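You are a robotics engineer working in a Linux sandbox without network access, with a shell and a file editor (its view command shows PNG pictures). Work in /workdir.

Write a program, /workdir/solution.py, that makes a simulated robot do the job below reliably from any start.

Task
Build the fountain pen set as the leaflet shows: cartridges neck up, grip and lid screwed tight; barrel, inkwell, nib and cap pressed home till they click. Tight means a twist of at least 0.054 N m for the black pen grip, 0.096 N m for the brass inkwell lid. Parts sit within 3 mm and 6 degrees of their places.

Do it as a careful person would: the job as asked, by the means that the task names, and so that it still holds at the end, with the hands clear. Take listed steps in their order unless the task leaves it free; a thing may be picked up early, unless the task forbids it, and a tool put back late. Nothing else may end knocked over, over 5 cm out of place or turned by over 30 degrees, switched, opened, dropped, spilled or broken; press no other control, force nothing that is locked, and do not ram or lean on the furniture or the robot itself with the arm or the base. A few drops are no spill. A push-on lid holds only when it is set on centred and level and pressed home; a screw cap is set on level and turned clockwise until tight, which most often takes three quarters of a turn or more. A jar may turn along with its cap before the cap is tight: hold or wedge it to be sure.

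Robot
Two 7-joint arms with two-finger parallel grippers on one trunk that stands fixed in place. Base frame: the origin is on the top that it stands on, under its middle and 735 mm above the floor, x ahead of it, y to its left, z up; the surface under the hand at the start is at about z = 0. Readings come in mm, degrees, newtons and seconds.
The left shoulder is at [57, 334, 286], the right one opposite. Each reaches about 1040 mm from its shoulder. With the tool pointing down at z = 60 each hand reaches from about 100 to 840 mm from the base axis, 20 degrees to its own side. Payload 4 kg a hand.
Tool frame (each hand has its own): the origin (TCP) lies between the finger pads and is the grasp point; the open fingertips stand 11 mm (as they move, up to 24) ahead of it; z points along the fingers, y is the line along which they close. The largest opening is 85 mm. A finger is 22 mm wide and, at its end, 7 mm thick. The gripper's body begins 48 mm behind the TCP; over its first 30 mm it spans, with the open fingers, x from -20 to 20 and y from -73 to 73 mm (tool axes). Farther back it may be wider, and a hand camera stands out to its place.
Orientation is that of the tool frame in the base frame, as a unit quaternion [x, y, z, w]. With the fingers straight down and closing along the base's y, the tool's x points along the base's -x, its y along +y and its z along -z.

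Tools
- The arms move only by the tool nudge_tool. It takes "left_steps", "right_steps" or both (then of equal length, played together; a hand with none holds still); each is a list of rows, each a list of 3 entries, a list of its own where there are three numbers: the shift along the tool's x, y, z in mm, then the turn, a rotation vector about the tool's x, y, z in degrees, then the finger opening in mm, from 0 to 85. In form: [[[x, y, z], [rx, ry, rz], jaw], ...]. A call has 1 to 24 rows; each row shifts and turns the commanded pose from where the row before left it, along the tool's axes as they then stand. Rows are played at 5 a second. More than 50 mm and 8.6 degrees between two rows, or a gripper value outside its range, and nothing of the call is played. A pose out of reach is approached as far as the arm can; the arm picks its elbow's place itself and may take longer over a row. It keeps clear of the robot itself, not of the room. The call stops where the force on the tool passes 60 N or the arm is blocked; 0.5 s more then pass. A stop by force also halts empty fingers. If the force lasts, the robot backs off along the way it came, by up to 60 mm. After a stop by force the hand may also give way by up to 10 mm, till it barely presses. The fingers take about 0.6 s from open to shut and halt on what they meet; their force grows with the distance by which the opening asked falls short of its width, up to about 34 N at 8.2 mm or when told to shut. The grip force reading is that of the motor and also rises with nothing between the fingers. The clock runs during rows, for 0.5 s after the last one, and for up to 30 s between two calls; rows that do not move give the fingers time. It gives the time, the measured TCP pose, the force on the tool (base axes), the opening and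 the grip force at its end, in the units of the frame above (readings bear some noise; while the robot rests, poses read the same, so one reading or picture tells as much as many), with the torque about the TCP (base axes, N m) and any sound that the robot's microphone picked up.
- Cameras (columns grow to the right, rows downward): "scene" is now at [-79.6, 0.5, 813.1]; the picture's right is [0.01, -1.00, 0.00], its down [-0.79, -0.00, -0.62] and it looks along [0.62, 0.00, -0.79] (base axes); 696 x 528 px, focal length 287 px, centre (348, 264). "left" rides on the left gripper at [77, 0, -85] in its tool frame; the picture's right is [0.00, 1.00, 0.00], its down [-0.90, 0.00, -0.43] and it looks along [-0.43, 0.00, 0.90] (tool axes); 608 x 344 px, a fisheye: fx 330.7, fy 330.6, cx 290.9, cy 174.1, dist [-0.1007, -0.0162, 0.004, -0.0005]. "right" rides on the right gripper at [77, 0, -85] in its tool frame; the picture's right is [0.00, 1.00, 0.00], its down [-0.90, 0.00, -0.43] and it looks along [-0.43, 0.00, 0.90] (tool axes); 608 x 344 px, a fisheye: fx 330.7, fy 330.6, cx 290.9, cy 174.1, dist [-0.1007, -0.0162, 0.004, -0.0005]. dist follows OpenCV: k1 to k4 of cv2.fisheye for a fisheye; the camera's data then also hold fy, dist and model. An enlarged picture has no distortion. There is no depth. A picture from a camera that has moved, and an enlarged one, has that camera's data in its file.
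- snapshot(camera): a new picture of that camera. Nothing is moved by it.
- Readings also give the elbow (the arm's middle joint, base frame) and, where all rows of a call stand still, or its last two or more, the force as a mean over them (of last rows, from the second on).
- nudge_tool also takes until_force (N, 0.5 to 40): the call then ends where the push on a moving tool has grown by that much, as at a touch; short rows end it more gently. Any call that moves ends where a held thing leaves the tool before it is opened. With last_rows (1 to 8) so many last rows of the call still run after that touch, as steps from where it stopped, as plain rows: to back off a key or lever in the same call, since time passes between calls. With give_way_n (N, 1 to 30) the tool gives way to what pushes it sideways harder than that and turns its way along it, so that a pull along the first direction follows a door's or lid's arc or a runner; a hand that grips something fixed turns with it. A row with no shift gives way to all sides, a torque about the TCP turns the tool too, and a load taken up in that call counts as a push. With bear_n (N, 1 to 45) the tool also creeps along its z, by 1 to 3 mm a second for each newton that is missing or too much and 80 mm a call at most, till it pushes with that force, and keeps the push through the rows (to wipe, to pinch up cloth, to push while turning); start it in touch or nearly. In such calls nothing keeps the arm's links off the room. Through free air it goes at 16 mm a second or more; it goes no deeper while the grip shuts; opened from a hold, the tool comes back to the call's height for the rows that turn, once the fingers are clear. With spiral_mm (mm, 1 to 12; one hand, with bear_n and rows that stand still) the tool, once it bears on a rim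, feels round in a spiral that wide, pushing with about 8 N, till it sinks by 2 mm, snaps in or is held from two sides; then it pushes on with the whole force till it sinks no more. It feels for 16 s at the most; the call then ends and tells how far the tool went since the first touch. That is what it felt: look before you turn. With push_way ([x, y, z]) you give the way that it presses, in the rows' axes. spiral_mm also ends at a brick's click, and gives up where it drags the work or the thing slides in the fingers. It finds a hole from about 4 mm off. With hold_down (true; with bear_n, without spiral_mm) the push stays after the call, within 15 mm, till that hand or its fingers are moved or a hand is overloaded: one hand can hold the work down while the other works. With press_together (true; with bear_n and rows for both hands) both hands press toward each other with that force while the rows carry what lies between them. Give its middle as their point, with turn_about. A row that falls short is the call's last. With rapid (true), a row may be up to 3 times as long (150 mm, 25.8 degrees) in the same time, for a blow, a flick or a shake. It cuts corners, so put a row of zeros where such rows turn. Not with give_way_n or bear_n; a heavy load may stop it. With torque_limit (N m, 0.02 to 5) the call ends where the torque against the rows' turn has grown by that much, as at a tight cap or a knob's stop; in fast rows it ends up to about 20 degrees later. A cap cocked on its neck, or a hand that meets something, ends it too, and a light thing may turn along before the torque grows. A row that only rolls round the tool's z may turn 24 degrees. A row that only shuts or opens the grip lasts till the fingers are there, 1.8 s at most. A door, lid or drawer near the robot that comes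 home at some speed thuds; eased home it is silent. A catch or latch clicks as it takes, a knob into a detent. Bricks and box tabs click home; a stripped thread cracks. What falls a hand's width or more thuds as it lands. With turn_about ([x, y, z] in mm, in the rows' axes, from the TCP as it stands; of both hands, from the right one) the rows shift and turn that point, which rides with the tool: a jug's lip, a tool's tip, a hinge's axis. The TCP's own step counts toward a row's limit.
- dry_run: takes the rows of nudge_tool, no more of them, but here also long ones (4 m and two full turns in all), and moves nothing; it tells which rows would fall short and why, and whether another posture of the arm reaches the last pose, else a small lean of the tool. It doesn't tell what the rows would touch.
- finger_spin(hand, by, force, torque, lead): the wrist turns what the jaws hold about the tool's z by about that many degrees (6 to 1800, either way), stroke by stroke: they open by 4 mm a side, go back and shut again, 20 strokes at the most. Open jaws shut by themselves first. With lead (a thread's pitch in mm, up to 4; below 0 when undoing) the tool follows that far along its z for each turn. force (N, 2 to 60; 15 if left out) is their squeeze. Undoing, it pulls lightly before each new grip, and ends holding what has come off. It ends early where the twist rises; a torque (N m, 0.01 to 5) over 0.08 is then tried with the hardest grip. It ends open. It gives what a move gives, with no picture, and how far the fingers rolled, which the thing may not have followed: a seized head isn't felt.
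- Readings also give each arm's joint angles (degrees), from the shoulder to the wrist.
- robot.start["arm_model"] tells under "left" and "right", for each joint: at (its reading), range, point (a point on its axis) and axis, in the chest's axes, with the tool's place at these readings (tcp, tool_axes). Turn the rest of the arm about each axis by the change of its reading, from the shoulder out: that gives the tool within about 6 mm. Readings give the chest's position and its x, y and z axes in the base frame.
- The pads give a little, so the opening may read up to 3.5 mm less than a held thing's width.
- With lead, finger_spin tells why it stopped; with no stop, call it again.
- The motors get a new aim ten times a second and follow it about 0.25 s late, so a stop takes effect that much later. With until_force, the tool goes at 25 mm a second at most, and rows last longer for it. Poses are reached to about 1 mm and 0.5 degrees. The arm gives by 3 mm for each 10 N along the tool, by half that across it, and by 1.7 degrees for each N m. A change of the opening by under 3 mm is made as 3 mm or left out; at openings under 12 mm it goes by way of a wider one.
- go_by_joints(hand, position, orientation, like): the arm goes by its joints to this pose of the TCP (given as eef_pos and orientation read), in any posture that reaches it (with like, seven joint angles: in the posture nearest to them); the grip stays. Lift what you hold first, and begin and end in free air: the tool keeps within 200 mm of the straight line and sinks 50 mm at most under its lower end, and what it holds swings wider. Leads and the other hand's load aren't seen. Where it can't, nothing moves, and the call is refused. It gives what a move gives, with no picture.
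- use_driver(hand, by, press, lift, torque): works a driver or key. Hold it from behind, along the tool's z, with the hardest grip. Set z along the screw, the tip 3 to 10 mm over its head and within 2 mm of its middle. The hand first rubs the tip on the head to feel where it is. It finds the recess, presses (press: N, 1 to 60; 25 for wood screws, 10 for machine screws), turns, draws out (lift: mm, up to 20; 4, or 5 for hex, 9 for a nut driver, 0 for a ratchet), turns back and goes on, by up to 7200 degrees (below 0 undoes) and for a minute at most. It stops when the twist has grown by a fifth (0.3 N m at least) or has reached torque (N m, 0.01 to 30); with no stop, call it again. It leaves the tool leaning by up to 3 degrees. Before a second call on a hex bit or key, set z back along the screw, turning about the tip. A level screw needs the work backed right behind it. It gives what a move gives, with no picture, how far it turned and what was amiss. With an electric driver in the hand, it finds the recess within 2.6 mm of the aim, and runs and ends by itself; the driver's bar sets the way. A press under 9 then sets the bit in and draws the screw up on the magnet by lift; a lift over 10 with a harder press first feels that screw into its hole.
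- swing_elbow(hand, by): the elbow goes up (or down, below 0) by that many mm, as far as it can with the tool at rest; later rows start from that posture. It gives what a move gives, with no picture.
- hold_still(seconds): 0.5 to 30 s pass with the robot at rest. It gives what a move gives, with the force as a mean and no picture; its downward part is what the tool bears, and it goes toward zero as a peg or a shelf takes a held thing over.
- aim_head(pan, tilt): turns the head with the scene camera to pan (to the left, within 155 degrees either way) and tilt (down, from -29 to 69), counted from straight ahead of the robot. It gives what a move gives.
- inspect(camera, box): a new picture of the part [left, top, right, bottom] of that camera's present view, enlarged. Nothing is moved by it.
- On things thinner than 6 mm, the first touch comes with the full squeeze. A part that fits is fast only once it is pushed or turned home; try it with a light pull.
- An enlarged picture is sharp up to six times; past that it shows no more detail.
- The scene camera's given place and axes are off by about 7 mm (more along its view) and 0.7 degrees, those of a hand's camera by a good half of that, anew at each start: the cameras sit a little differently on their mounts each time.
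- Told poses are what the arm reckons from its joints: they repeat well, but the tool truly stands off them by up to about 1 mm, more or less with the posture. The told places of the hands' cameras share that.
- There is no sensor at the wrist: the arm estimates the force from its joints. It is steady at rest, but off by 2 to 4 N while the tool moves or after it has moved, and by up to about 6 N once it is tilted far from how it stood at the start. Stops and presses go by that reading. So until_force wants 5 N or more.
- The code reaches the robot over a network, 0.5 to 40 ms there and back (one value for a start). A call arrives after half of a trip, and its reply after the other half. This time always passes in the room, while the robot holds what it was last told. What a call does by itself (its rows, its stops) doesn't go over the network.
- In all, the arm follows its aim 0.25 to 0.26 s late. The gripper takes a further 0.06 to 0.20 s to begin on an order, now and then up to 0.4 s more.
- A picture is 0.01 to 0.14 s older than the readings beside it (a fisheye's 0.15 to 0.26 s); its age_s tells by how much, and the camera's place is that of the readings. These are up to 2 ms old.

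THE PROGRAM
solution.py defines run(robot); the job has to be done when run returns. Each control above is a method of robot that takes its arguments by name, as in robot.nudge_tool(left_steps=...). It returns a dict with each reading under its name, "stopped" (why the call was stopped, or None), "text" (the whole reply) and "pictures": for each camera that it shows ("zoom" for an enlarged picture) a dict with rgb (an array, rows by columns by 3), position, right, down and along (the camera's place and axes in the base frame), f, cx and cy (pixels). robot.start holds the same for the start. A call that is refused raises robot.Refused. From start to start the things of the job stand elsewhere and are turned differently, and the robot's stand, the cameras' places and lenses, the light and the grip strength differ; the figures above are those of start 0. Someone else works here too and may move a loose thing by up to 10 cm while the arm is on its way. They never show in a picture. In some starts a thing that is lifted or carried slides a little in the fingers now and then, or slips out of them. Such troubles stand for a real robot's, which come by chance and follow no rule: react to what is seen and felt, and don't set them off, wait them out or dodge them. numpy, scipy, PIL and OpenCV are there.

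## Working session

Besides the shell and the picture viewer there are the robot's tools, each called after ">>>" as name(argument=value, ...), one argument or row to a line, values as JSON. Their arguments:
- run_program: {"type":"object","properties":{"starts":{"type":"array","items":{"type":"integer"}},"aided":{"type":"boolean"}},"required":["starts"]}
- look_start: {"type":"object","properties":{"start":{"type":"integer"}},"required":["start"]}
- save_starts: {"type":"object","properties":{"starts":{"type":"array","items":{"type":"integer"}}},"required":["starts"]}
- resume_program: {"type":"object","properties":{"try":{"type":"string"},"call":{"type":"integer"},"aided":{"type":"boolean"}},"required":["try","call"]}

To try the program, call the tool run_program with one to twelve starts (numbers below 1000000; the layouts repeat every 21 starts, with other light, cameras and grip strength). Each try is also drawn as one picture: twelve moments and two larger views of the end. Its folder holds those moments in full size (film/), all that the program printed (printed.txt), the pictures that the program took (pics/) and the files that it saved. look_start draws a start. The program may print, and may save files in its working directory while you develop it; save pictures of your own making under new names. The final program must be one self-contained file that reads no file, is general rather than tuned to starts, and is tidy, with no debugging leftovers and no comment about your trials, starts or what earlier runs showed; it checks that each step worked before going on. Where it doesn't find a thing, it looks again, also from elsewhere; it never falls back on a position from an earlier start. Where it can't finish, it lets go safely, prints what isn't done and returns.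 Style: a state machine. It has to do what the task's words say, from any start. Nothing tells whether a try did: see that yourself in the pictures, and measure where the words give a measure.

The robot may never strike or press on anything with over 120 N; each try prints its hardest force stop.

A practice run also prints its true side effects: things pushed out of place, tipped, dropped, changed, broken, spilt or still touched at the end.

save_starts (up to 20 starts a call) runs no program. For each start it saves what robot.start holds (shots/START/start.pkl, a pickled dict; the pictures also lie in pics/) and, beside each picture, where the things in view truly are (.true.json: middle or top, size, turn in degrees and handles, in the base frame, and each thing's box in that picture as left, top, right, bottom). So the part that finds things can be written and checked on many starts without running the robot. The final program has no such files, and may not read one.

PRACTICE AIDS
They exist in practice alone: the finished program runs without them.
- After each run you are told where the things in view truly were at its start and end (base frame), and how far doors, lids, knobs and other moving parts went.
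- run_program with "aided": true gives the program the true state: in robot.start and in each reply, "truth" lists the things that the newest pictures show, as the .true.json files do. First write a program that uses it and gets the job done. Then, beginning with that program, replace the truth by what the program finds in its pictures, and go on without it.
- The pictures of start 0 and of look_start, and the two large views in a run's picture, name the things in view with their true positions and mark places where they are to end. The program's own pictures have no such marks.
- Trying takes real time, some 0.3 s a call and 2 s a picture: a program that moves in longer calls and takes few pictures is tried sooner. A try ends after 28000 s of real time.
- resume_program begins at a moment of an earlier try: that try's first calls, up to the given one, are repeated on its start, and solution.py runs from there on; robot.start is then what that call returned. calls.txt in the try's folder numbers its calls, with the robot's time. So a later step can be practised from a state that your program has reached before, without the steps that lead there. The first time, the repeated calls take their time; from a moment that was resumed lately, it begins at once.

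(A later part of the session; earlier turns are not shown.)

View /tmp/a.png

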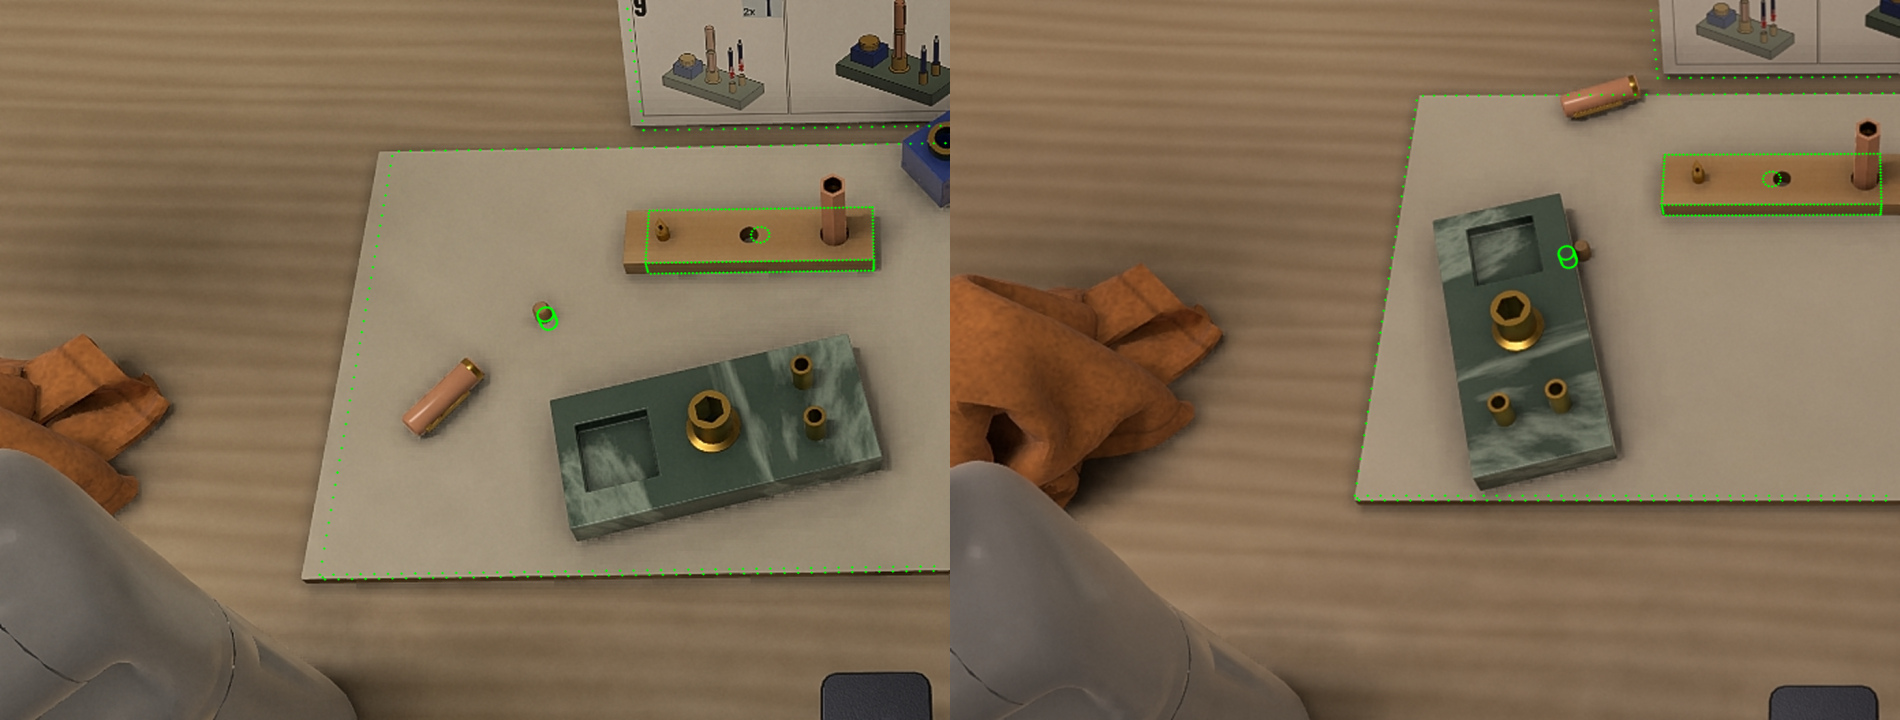

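```bash
cd /workdir; ls dev dev/src runs; cat dev/build.sh; cat dev/src/1_geometry.py dev/src/2_shapes.py
```

```text
dev:
base.py
build.sh
cal1.py
cal2.py
cal3.py
cal4.py
cal5.py
calw.py
dims.py
e1.py
e10.py
e11.py
e12.py
e13.py
e14.py
e15.py
e16.py
e17.py
e18.py
e19.py
e2.py
e20.py
e3.py
e4.py
e5.py
e6.py
e7.py
e8.py
e9.py
fit0.py
lay.py
lib.py
log.py
mk.sh
mont.py
mounts.pkl
pk.py
sil.py
src
tsurvey.py
wire2.py

dev/src:
1_geometry.py
2_shapes.py
3_vision.py
4_arms.py
5_world.py

runs:
002_start0
003_start0
004_start0
005_start0
006_start0
007_start0
008_start0
009_start0
010_start0
011_start0
012_start0
013_start0
014_start0
015_start0
016_start0
017_start0
018_start0
019_start0
020_start0
021_start0
022_start0
023_start2
023_start3
024_start1
024_start10
024_start11
024_start4
024_start5
024_start6
024_start7
024_start8
#!/bin/bash
cat /workdir/dev/src/[0-9]_*.py "$@" > /workdir/solution.py
"""Builds the fountain pen set in the order of its leaflet.

Lengths are in mm, angles in degrees, forces in N and twists in N m.
"""
import copy
import itertools
import time
from dataclasses import dataclass, field, replace

import cv2
import numpy as np
from scipy.optimize import least_squares
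from scipy.spatial.transform import Rotation

# ---------------------------------------------------------------- geometry

X, Y, Z = np.eye(3)


def vec(*values):
    return np.array(values, float)


def unit(v):
    return v / np.linalg.norm(v, axis=-1, keepdims=True)


def wrap(angle, period=360.0):
    return (angle + period / 2) % period - period / 2


def rot(rotvec):
    return Rotation.from_rotvec(rotvec, degrees=True).as_matrix()


def rotvec_of(axes):
    return Rotation.from_matrix(axes).as_rotvec(degrees=True)


def bearing(v):
    return float(np.degrees(np.arctan2(v[1], v[0])))


def level(angle):
    """The level unit vector of a bearing."""
    return rot(angle * Z)[:, 0]


def turn_between(a, b):
    """The rotation vector of the shortest turn from direction a to direction b."""
    normal = np.cross(a, b)
    size = np.linalg.norm(normal)
    return normal * np.degrees(np.arctan2(size, a @ b)) / max(size, 1e-9)


class Pose:
    """A frame: its origin, and its axes as the columns of a matrix."""

    def __init__(self, origin=(0, 0, 0), axes=np.eye(3)):
        self.origin, self.axes = np.array(origin, float), np.array(axes, float)

    def __matmul__(self, other):
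        return Pose(self.place(other.origin), self.axes @ other.axes)

    def place(self, points):
        return np.asarray(points, float) @ self.axes.T + self.origin

    def local(self, points):
        return (np.asarray(points, float) - self.origin) @ self.axes

    def inverse(self):
        return Pose(-self.origin @ self.axes, self.axes.T)

    def shifted(self, by):
        return Pose(self.origin + by, self.axes)

    def at_height(self, z):
        return self.shifted((z - self.origin[2]) * Z)

    def turned(self, rotvec, about=None):
        about = self.origin if about is None else about
        return Pose(about + rot(rotvec) @ (self.origin - about), rot(rotvec) @ self.axes)

    @property
    def yaw(self):
        return bearing(self.axes[:, 0])

    @property
    def tilt(self):
        return float(np.linalg.norm(turn_between(Z, self.axes[:, 2])))


def upright(origin, yaw=0.0):
    return Pose(origin, rot(yaw * Z))


def lying(origin, toward):
    """A frame with its z level along a bearing and its x straight down."""
    return Pose(origin, np.column_stack([-Z, np.cross(level(toward), -Z), level(toward)]))


def pointing_down(origin, heading, lean=(0, 0, 0)):
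    """A tool pose with its camera toward a heading, leant by a rotation vector."""
    return Pose(origin, rot(lean) @ rot(heading * Z) @ np.diag([1.0, -1.0, -1.0]))


def heading_and_lean(tool):
    lean = turn_between(-Z, tool.axes[:, 2])
    return bearing(rot(-lean) @ tool.axes[:, 0]), lean


class Setback(Exception):
    """A step didn't work out and has to be taken up again."""


# ------------------------------------------------------------------ shapes

BOARD_TOP = 9.0


class Solid:
    """A convex body between two outlines, given counter-clockwise, at two heights."""

    def __init__(self, material, heights, foot, top=None):
        self.material, self.smooth = material, len(foot) > 8
        self.foot, self.top = (np.column_stack([outline, np.full(len(foot), z)])
                               for outline, z in zip((foot, foot if top is None else top), heights))
        self.sides = unit(np.cross(np.roll(self.foot, -1, 0) - self.foot, self.top - self.foot))
        self.normals = np.vstack([self.sides, -Z, Z])
        self.offsets = np.r_[(self.sides * self.foot).sum(1), -heights[0], heights[1]]

    @property
    def corners(self):
        return np.vstack([self.foot, self.top])

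    def hides(self, points, eye):
        depth = self.offsets - 0.1 - points @ self.normals.T
        rate = (eye - points) @ self.normals.T + 1e-9
        enter = np.where(rate < 0, depth / rate, 0).max(1)
        leave = np.where(rate > 0, depth / rate, 1).min(1)
        return enter < leave

    def edges(self, eye, spacing):
        """Points on the rims and on those sides that show as lines, with the lines' directions."""
        facing = ((eye - self.foot) * self.sides).sum(1) > 0
        shown = facing != np.roll(facing, 1) if self.smooth else facing | np.roll(facing, 1)
        starts = np.vstack([self.foot, self.top, self.foot[shown]])
        spans = np.vstack([np.roll(self.foot, -1, 0), np.roll(self.top, -1, 0), self.top[shown]]) - starts
        ends = np.r_[0, np.cumsum(np.linalg.norm(spans, axis=1))]
        line, share = np.divmod(np.interp(np.arange(spacing / 2, ends[-1], spacing), ends, np.arange(len(ends))), 1)
        line = line.astype(int)
        return starts[line] + share[:, None] * spans[line], unit(spans[line])

    def skin(self, spacing):
        """Points spread over the whole surface."""
        count = len(self.foot)
        around = np.r_[0, np.cumsum(np.linalg.norm(np.roll(self.foot, -1, 0) - self.foot, axis=1))]
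        along = np.arange(spacing / 2, around[-1], spacing)
        foot, top = (np.column_stack([np.interp(along, around, ring[np.arange(count + 1) % count, k]) for k in range(3)])
                     for ring in (self.foot, self.top))
        levels = round((top[0, 2] - foot[0, 2]) / spacing + 0.3)
        points = [foot + (k + 0.5) / levels * (top - foot) for k in range(levels)]
        for ring in (self.foot, self.top):
            low, high = ring.min(0), ring.max(0)
            cells = np.maximum(np.round((high - low) / spacing), 1)
            grid = low + (np.indices(cells.astype(int)).reshape(3, -1).T + 0.5) * (high - low) / cells
            points.append(grid[(grid @ self.normals.T < self.offsets + 1e-6).all(1)])
        return np.vstack(points)


def circle(radius, at=(0, 0), corners=36, first=0.0):
    angles = np.radians(first + np.arange(corners) * 360 / corners)
    return radius * np.column_stack([np.cos(angles), np.sin(angles)]) + at


def hexagon(flats):
    return circle(flats / np.sqrt(3), corners=6, first=30)


def oblong(half_x, half_y, at=(0, 0)):
    return vec((1, 1), (-1, 1), (-1, -1), (1, -1)) * (half_x, half_y) + at


def rod(material, heights, radius, top_radius=None, at=(0, 0)):
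    return Solid(material, heights, circle(radius, at), circle(top_radius or radius, at))


def mouth(height, outline, material="hole"):
    """The opening of a hole, as a thin patch on the face that it is sunk in."""
    return Solid(material, (height - 0.15, height + 0.15), outline)


class Shape:
    """A thing made of solids, with its foot at z = 0; `grain` is the spacing of its sample points."""

    def __init__(self, grain, *solids):
        self.grain, self.solids = grain, solids
        self.corners = np.vstack([solid.corners for solid in solids])
        self.length = float(np.round(self.corners[:, 2].max()))
        skins = [solid.skin(2 * grain) for solid in solids]
        self.skin = np.vstack(skins)
        self.materials = np.repeat([solid.material for solid in solids], [len(skin) for skin in skins])

    def hides(self, points, eye):
        middle = self.length / 2 * Z
        rays = unit(eye - points)
        near = np.linalg.norm(np.cross(middle - points, rays), axis=1) < np.linalg.norm(self.corners - middle, axis=1).max()
        hidden = np.zeros(len(points), bool)
        if near.any():
            hidden[near] = np.any([solid.hides(points[near], eye) for solid in self.solids], 0)
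        return hidden

    def edges(self, eye):
        points, directions = map(np.vstack, zip(*(solid.edges(eye, self.grain) for solid in self.solids)))
        shown = ~self.hides(points, eye)
        return points[shown], directions[shown]


class Group:
    """Shapes that keep their poses to one another."""

    def __init__(self, members):
        self.members = list(members)
        self.corners = np.vstack([pose.place(shape.corners) for shape, pose in self.members])
        self.length = self.corners[:, 2].max()
        self.skin = np.vstack([pose.place(shape.skin) for shape, pose in self.members])
        self.materials = np.concatenate([shape.materials for shape, _ in self.members])

    def hides(self, points, eye):
        return np.any([shape.hides(pose.local(points), pose.local(eye)) for shape, pose in self.members], 0)

    def edges(self, eye):
        lines = [(pose, *shape.edges(pose.local(eye))) for shape, pose in self.members]
        points = np.vstack([pose.place(points) for pose, points, _ in lines])
        shown = ~self.hides(points, eye)
        return points[shown], np.vstack([directions @ pose.axes.T for pose, _, directions in lines])[shown]


class Wire:
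    """Lines that always show and black spots between them, each with its mirror image in y."""

    length = 0.0

    def __init__(self, lines, spots):
        ends = np.vstack([vec(*lines), vec(*lines) * (1, -1, 1)])
        self.points = np.vstack([np.linspace(a, b, 12) for a, b in ends])
        self.directions = np.repeat(unit(ends[:, 1] - ends[:, 0]), 12, 0)
        self.skin = np.vstack([spots, vec(*spots) * (1, -1, 1)])
        self.materials = np.full(len(self.skin), "hole")

    def hides(self, points, eye):
        return np.zeros(len(points), bool)

    def edges(self, eye):
        return self.points, self.directions


BARREL = Shape(1.2, Solid("peach", (0, 70), hexagon(15)), mouth(70, circle(5.5)))
CARTRIDGE = Shape(0.8, rod("blue", (0, 63.5), 3.68), rod("pale", (63.5, 69), 3.68, 2.3), rod("pale", (69, 73), 2.3))
GRIP = Shape(0.7, mouth(0, circle(3.9)), rod("black", (0, 6.9), 4.95), rod("brass", (6.9, 12), 7.2),
             rod("black", (12, 31), 5.8), rod("black", (31, 35), 5.8, 5.1), mouth(35, circle(3.3)))
NIB = Shape(0.5, rod("black", (0, 10), 3.0), rod("brass", (10, 17), 4.2), rod("black", (17, 29), 2.4, 1.0, (0, 0.4)),
            Solid("brass", (17, 23.3), oblong(2.4, 0.25, (0, -0.9)), oblong(3.2, 0.25, (0, -0.9))),
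            Solid("brass", (23.3, 33.6), oblong(3.2, 0.25, (0, -0.9)), oblong(0.1, 0.25, (0, -0.9))))
CAP = Shape(1.0, mouth(0, circle(6.6)), rod("brass", (1, 4.9), 8.25), rod("peach", (0, 52.1), 8.1),
            rod("peach", (52.1, 53.6), 8.1, 6.6), Solid("brass", (16, 47), oblong(0.45, 1.3, (9.5, 0))))
INKWELL = Shape(1.5, Solid("blue", (0, 31), oblong(21, 21)), rod("brass", (31, 40), 13), mouth(40, circle(8.9)))
LID = Shape(1.2, mouth(0, circle(13.5), "brass"), rod("brass", (0, 11.1), 16), rod("brass", (11.1, 13), 15.1, 0.1))
STAND = Shape(2.0, Solid("green", (0, 21), oblong(92, 42)), mouth(21, oblong(22, 22, (-58, 0)), "green"),
              rod("brass", (21, 24), 16), rod("brass", (24, 48), 12), mouth(48, hexagon(15.3)),
              *(rod("brass", (21, 42), 6, at=(58, y)) for y in (-17.8, 17.8)),
              *(mouth(42, circle(4.2, (58, y))) for y in (-17.8, 17.8)))
BOARD = Shape(8.0, Solid("cream", (-BOARD_TOP, 0), oblong(380, 150)))
PEN_RACK = Shape(2.5, Solid("wood", (0, 14), oblong(73.6, 20)), mouth(14, circle(6)))
CARTRIDGE_RACK = Shape(2.5, Solid("wood", (0, 14), oblong(70, 20)))
PEG = Shape(1.0, rod("wood", (0, 11.5), 5.1))
LEAFLET = Shape(8.0, Solid("cream", (0, 265), oblong(210, 96), oblong(210, 1)))

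OPEN_HAND = Wire(lines=[((9.4, 43.65, 9.82), (9.4, 48.65, 9.82)), ((7, 42.65, 11), (-7, 42.65, 11)),
                        ((-10.9, 42.65, 6), (-10.9, 42.65, -24)), ((-10.9, 42.95, -26.3), (-10.9, 44.95, -26.3)),
                        ((10.9, 44.65, -26.3), (10.9, 47.15, -26.3)), ((10.9, 44.23, 6), (10.9, 44.23, -22)),
                        ((10.9, 49.32, 7), (10.9, 49.32, -12)), ((10.68, 8.4, -48.76), (10.68, 14.7, -48.76)),
                        ((10.68, 1.56, -50.45), (10.68, 7.04, -48.97)), ((10.68, 15.26, -49.3), (10.68, 15.26, -51.3))],
                 spots=[(x, 42.65, z) for x in (-8, 0, 8) for z in (-22, -8, 7)])


def fingertip(opening):
    """How far the fingertips stand ahead of the TCP."""
    return float(np.interp(opening, [0, 20, 32, 40, 50, 60, 72, 85], [24.2, 24.1, 23.4, 22.5, 21, 18.8, 15.5, 11]))


def hand_boxes(opening):
    """The hand as boxes in the tool frame, each as its spans in x, y and z; the fingers come first."""
    inner, tip = opening / 2, fingertip(opening)
    finger = [((-11, 11), (inner, inner + 6.7), (tip - 37.4, tip)),
              ((-7.5, 7.5), (inner + 6.7, inner + 13), (-20, tip - 6)),
              ((-14, 14), (inner + 5, inner + 34), (-40, tip - 42))]
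    mirrored = [(xs, (-ys[1], -ys[0]), zs) for xs, ys, zs in finger]
    return finger + mirrored + [
        ((-20, 20), (-74, 74), (-80, -44)), ((-38, 38), (-42, 42), (-140, -80)), ((-55, -30), (-15, 15), (-120, -84)),
        ((37, 99), (-14, 14), (-122, -83)), ((-47, 80), (-47, 47), (-200, -140))]


def finger_shapes(opening):
    return Shape(20.0, *(Solid("black", zs, oblong(np.ptp(xs) / 2, np.ptp(ys) / 2, (np.mean(xs), np.mean(ys))))
                         for xs, ys, zs in hand_boxes(opening)[:6]))
```

```bash
cd /workdir; cat dev/src/3_vision.py dev/src/4_arms.py
```

```text
# ------------------------------------------------------------------ vision

# A material's logarithmic brightness, redness and blueness, against the board's.
TONES = {
    "cream": ((-0.5, 0.5), (-0.06, 0.02), (-0.03, 0.12)),
    "wood": ((-0.8, 0.2), (0.12, 0.21), (-0.38, -0.18)),
    "peach": ((-1.0, 0.3), (0.24, 0.45), (-0.32, -0.05)),
    "brass": ((-1.5, 0.6), (0.05, 0.38), (-1.6, -0.45)),
    "blue": ((-1.8, 0.0), (-0.6, 0.2), (0.25, 1.3)),
    "green": ((-1.4, 0.3), (-0.45, -0.09), (-0.1, 0.12)),
    "black": ((-3.5, -1.0), (-0.08, 0.18), (-0.25, 0.15)),
    "hole": ((-4.0, -0.9), (-2.0, 2.0), (-2.0, 2.0)),
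    "pale": ((-0.5, 0.4), (-0.1, 0.02), (0.09, 0.25)),
}
TONE_SLACK = vec(0.3, 0.04, 0.08)
EDGE_WEIGHTS = vec(1.0, 3.0, 1.5)


def tones_of(rgb):
    red, green, blue = np.moveaxis(np.log(rgb.astype(np.float32) + 6), -1, 0)
    return np.stack([green, red - green, blue - green], -1)


def sample(image, pixels):
    flat = pixels.reshape(-1, pixels.shape[-2], 2).astype(np.float32)
    return cv2.remap(image, flat, None, cv2.INTER_LINEAR).reshape(pixels.shape[:-1] + image.shape[2:])


class Picture:
    """An enlarged picture, with its camera's pose and what hides things from it."""

    def __init__(self, shot, camera, board_tone=(0, 0, 0), screens=()):
        self.camera, self.screens = camera, list(screens)
        self.focal, self.centre = shot["f"], vec(shot["cx"], shot["cy"]) - 0.5
        self.size = vec(*shot["rgb"].shape[1::-1])
        self.tones = cv2.GaussianBlur(tones_of(shot["rgb"]), (0, 0), 0.8) - np.float32(board_tone)
        self.maps = {}

    def project(self, points):
        seen = self.camera.local(points)
        return self.centre + self.focal * seen[..., :2] / np.maximum(seen[..., 2:], 1)

    def lift(self, pixel, height):
        """The point at a given height that shows at a pixel."""
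        ray = self.camera.axes @ np.r_[(pixel - self.centre) / self.focal, 1]
        return self.camera.origin + ray * (height - self.camera.origin[2]) / ray[2]

    def scale(self, point):
        """Pixels for each mm."""
        return self.focal / self.camera.local(point)[2]

    def inset(self, point):
        """How far inside the picture's border a point shows, in pixels."""
        pixel = self.project(point)
        return min(*pixel, *(self.size - pixel))

    def screened(self, things):
        """The same picture, with more things that may be in the way."""
        picture = copy.copy(self)
        picture.screens = self.screens + list(things)
        return picture

    def shows(self, points):
        pixels = self.project(points)
        shown = ((pixels > 2) & (pixels < self.size - 3)).all(-1)
        for shape, pose in self.screens:
            shown &= ~shape.hides(pose.local(points), pose.local(self.camera.origin))
        return shown

    def likeness(self, material):
        """From 0 to 1 for each pixel: how well its colour goes with a material."""
        if material not in self.maps:
            low, high = np.float32(TONES[material]).T
            beyond = np.maximum(np.maximum(low - self.tones, self.tones - high), 0) / np.float32(TONE_SLACK)
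            self.maps[material] = np.exp(-(beyond ** 2).sum(-1))
        return self.maps[material]

    def patches(self, material, things, near):
        """The middles of the largest patches of a material, leaving out where known things show in that colour."""
        scale = self.scale(near)
        mask = (cv2.GaussianBlur(self.likeness(material), (0, 0), scale) > 0.5).astype(np.uint8)
        for shape, pose in [*self.screens, *things]:
            for solid in shape.solids:
                if solid.material in (material, "hole") or shape is LEAFLET:
                    hull = cv2.convexHull(np.clip(self.project(pose.place(solid.corners)), -9999, 9999).astype(np.int32))
                    cv2.fillConvexPoly(mask, hull, 0)
                    cv2.polylines(mask, [hull], True, 0, round(5 * scale) + 1)
        _, _, stats, middles = cv2.connectedComponentsWithStats(mask)
        areas = stats[1:, cv2.CC_STAT_AREA] / scale ** 2
        return [middles[k + 1] for k in np.argsort(-areas)[:6] if areas[k] > 20]

    def lines(self, blur):
        """For each pixel, the doubled angle of the edge there as a vector up to 1 long."""
        blur = round(max(blur, 0.8), 1)
        if blur not in self.maps:
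            soft = cv2.GaussianBlur(self.tones * np.float32(EDGE_WEIGHTS), (0, 0), blur)
            down, right = (blur * slope for slope in np.gradient(soft, axis=(0, 1)))
            power = (right ** 2 + down ** 2).sum(-1, keepdims=True) + 0.06 ** 2
            self.maps[blur] = np.stack([(right ** 2 - down ** 2).sum(-1), 2 * (right * down).sum(-1)], -1) / power
        return self.maps[blur]

    def outline(self, shape, pose):
        """The shape's edge points that show, in its own frame, and the edges' normals in the picture."""
        points, directions = shape.edges(pose.local(self.camera.origin))
        shown = self.shows(pose.place(points))
        points, directions = points[shown], directions[shown]
        along = unit(self.project(pose.place(points + 0.1 * directions)) - self.project(pose.place(points)) + 1e-9)
        return points, along[:, ::-1] * (1, -1)

    def scores(self, shape, pose, shifts=np.zeros((1, 3)), blur=0.5):
        """From 0 to 1 for each shift of the pose: how well the shape's edges and colours show there."""
        points, normals = self.outline(shape, pose)
        shown = ~shape.hides(shape.skin, pose.local(self.camera.origin)) & self.shows(pose.place(shape.skin))
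        if len(points) < 20 or shown.sum() < 5:
            return np.zeros(len(shifts))
        doubled = np.column_stack([normals[:, 0] ** 2 - normals[:, 1] ** 2, 2 * normals.prod(1)])
        found = sample(self.lines(blur * self.scale(pose.origin)), self.project(pose.place(points) + shifts[:, None]))
        edges = (found * doubled).sum(-1).mean(1)
        colours, weights = [], []
        for material in set(shape.materials[shown]):
            spots = pose.place(shape.skin[shown & (shape.materials == material)])
            colours.append(sample(self.likeness(material), self.project(spots + shifts[:, None])).mean(1))
            weights.append(np.sqrt(len(spots)))
        return (edges + np.average(colours, 0, weights)) / 2

    def crossings(self, pixels, normals, reach):
        """For each pixel, the offset along its normal to the clearest edge near it, and that edge's weight."""
        steps = np.linspace(-reach - 1, reach + 1, int(4 * reach) + 5)
        rows = sample(self.tones, pixels[:, None] + steps[:, None] * normals[:, None]) * EDGE_WEIGHTS
        slope = np.linalg.norm(rows[:, 2:] - rows[:, :-2], axis=-1)
        steps = steps[1:-1]
        peaks = (slope[:, 1:-1] >= slope[:, :-2]) & (slope[:, 1:-1] > slope[:, 2:])
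        merit = peaks * slope[:, 1:-1] / (slope[:, 1:-1] + 0.1) * np.exp(-(steps[1:-1] / reach) ** 2)
        best = merit.argmax(1)
        before, at, after = (slope[np.arange(len(best)), best + k] for k in range(3))
        between = (before - after) / (2 * np.minimum(before - 2 * at + after, -1e-6))
        return steps[best + 1] + np.clip(between, -1, 1) * (steps[1] - steps[0]), merit.max(1)


def search(picture, shape, poses, reach, step=1.5, plane=(X, Y)):
    """The best of the poses, each tried all over a disc in a plane, and its score."""
    ticks = np.arange(-(reach // step), reach // step + 1) * step
    shifts = np.array([a * plane[0] + b * plane[1] for a in ticks for b in ticks if np.hypot(a, b) <= reach])
    tried = [(picture.scores(shape, pose, shifts, 0.6 * step), pose) for pose in poses]
    scores, pose = max(tried, key=lambda entry: entry[0].max())
    return pose.shifted(shifts[scores.argmax()]), scores.max()


def refine(picture, shape, start, give, frame=np.eye(3), reaches=(2.0, 1.2, 0.7, 0.5), about=None):
    """Fits the shape's edges to the picture's.

    `give` tells how far the pose may leave its start: along the frame's three axes, then round them.
    """
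    about = start.place(shape.length / 2 * Z) if about is None else about
    scale = picture.scale(about)

    def moved(change):
        return start.turned(frame @ (change[3:] * give[3:]), about).shifted(frame @ (change[:3] * give[:3]))

    def misfit(change):
        gaps = ((picture.project(moved(change).place(points)) - pixels) * normals).sum(1) - offsets
        gaps = gaps / (0.25 * reach)
        return np.r_[np.sign(gaps) * np.sqrt(weights * np.log1p(gaps ** 2) * 60 / len(gaps)), change]

    change = np.zeros(6)
    for reach in np.maximum(np.multiply(reaches, scale), 1.5):
        points, normals = picture.outline(shape, moved(change))
        if len(points) < 20:
            break
        pixels = picture.project(moved(change).place(points))
        offsets, weights = picture.crossings(pixels, normals, reach)
        change = least_squares(misfit, change, method="lm", max_nfev=60).x
    return moved(change)


# -------------------------------------------------------------------- arms

WRIST_BACK = 310.0
MAX_ROWS = 24


class Link:
    """The line to the robot: keeps the newest readings and what was heard."""

    def __init__(self, robot):
        self.robot, self.readings, self.sounds = robot, robot.start, []

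    def call(self, control, **arguments):
        try:
            reply = getattr(self.robot, control)(**arguments)
        except self.robot.Refused as refusal:
            raise Setback(f"{control} was refused: {refusal}") from refusal
        if "left_eef_pos" in reply:
            self.readings = reply
        self.sounds += [line[6:].strip() for line in reply["text"].splitlines() if line.startswith("heard:")]
        return reply

    def heard(self, sound):
        return any(sound in line for line in self.sounds)


class Arm:
    def __init__(self, link, name):
        self.link, self.name = link, name
        self.side = 1 if name == "left" else -1
        self.shoulder = vec(58, 334 * self.side, 286)
        self.rest = pointing_down((330, 540 * self.side, 300), 0)
        self.jaw = 85.0

    def reading(self, what):
        return self.link.readings[f"{self.name}_{what}"]

    @property
    def tool(self):
        return Pose(self.reading("eef_pos"), Rotation.from_quat(self.reading("orientation")).as_matrix())

    @property
    def width(self):
        return self.reading("gripper_width")

    def to_wrist(self, tool):
        return tool.origin - WRIST_BACK * tool.axes[:, 2] - self.shoulder

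    def swing(self, tool):
        """How far the camera faces away from straight out; the last joint has to make up for it."""
        return wrap(heading_and_lean(tool)[0] - bearing(self.to_wrist(tool)))

    def path(self, start, goal, start_swing, pace):
        """Poses from start to goal, a row apart, that never wind the last joint through its end."""
        heading0, lean0 = heading_and_lean(start)
        heading1, lean1 = heading_and_lean(goal)
        wanted = self.swing(goal) - start_swing + bearing(self.to_wrist(goal)) - bearing(self.to_wrist(start))
        roll = wanted + wrap(heading1 - heading0 - wanted)
        shift = goal.origin - start.origin
        turn = abs(roll) + np.linalg.norm(lean1 - lean0)
        count = int(np.ceil(max(np.linalg.norm(shift) / pace, turn / 8.0, 1)))
        return [pointing_down(start.origin + t * shift, heading0 + t * roll, lean0 + t * (lean1 - lean0))
                for t in np.arange(1, count + 1) / count]

    def play(self, rows, **options):
        for first in range(0, len(rows), MAX_ROWS):
            reply = self.link.call("nudge_tool", **{f"{self.name}_steps": rows[first:first + MAX_ROWS]}, **options)
            if reply["stopped"]:
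                break
        return reply

    def row(self, shift=(0, 0, 0), turn=(0, 0, 0)):
        return [[float(v) for v in shift], [float(v) for v in turn], float(self.jaw)]

    def move(self, *goals, pace=45.0, start=None, **options):
        """Goes through the goals and returns why the robot stopped short, if it did."""
        poses = [start or self.tool]
        joint = -self.side * self.reading("joint angles")[6]
        swing = joint + wrap(self.swing(poses[0]) - joint)
        for goal in goals:
            poses += self.path(poses[-1], goal, swing, pace)
            swing = self.swing(goal)
        steps = [a.inverse() @ b for a, b in zip(poses, poses[1:])]
        return self.play([self.row(step.origin, rotvec_of(step.axes)) for step in steps], **options)["stopped"]

    def set_jaw(self, opening):
        self.jaw = opening
        self.play([self.row()] * 3)
        return self.width

    def unfold(self):
        """Takes the elbow-up posture at the arm's resting place."""
        out = bearing(self.to_wrist(self.rest))
        like = [-self.side * out, 5, 0, 105, 0, 70, self.side * out]
        self.link.call("go_by_joints", hand=self.name, position=self.rest.origin.tolist(),
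                       orientation=Rotation.from_matrix(self.rest.axes).as_quat().tolist(), like=like)
```

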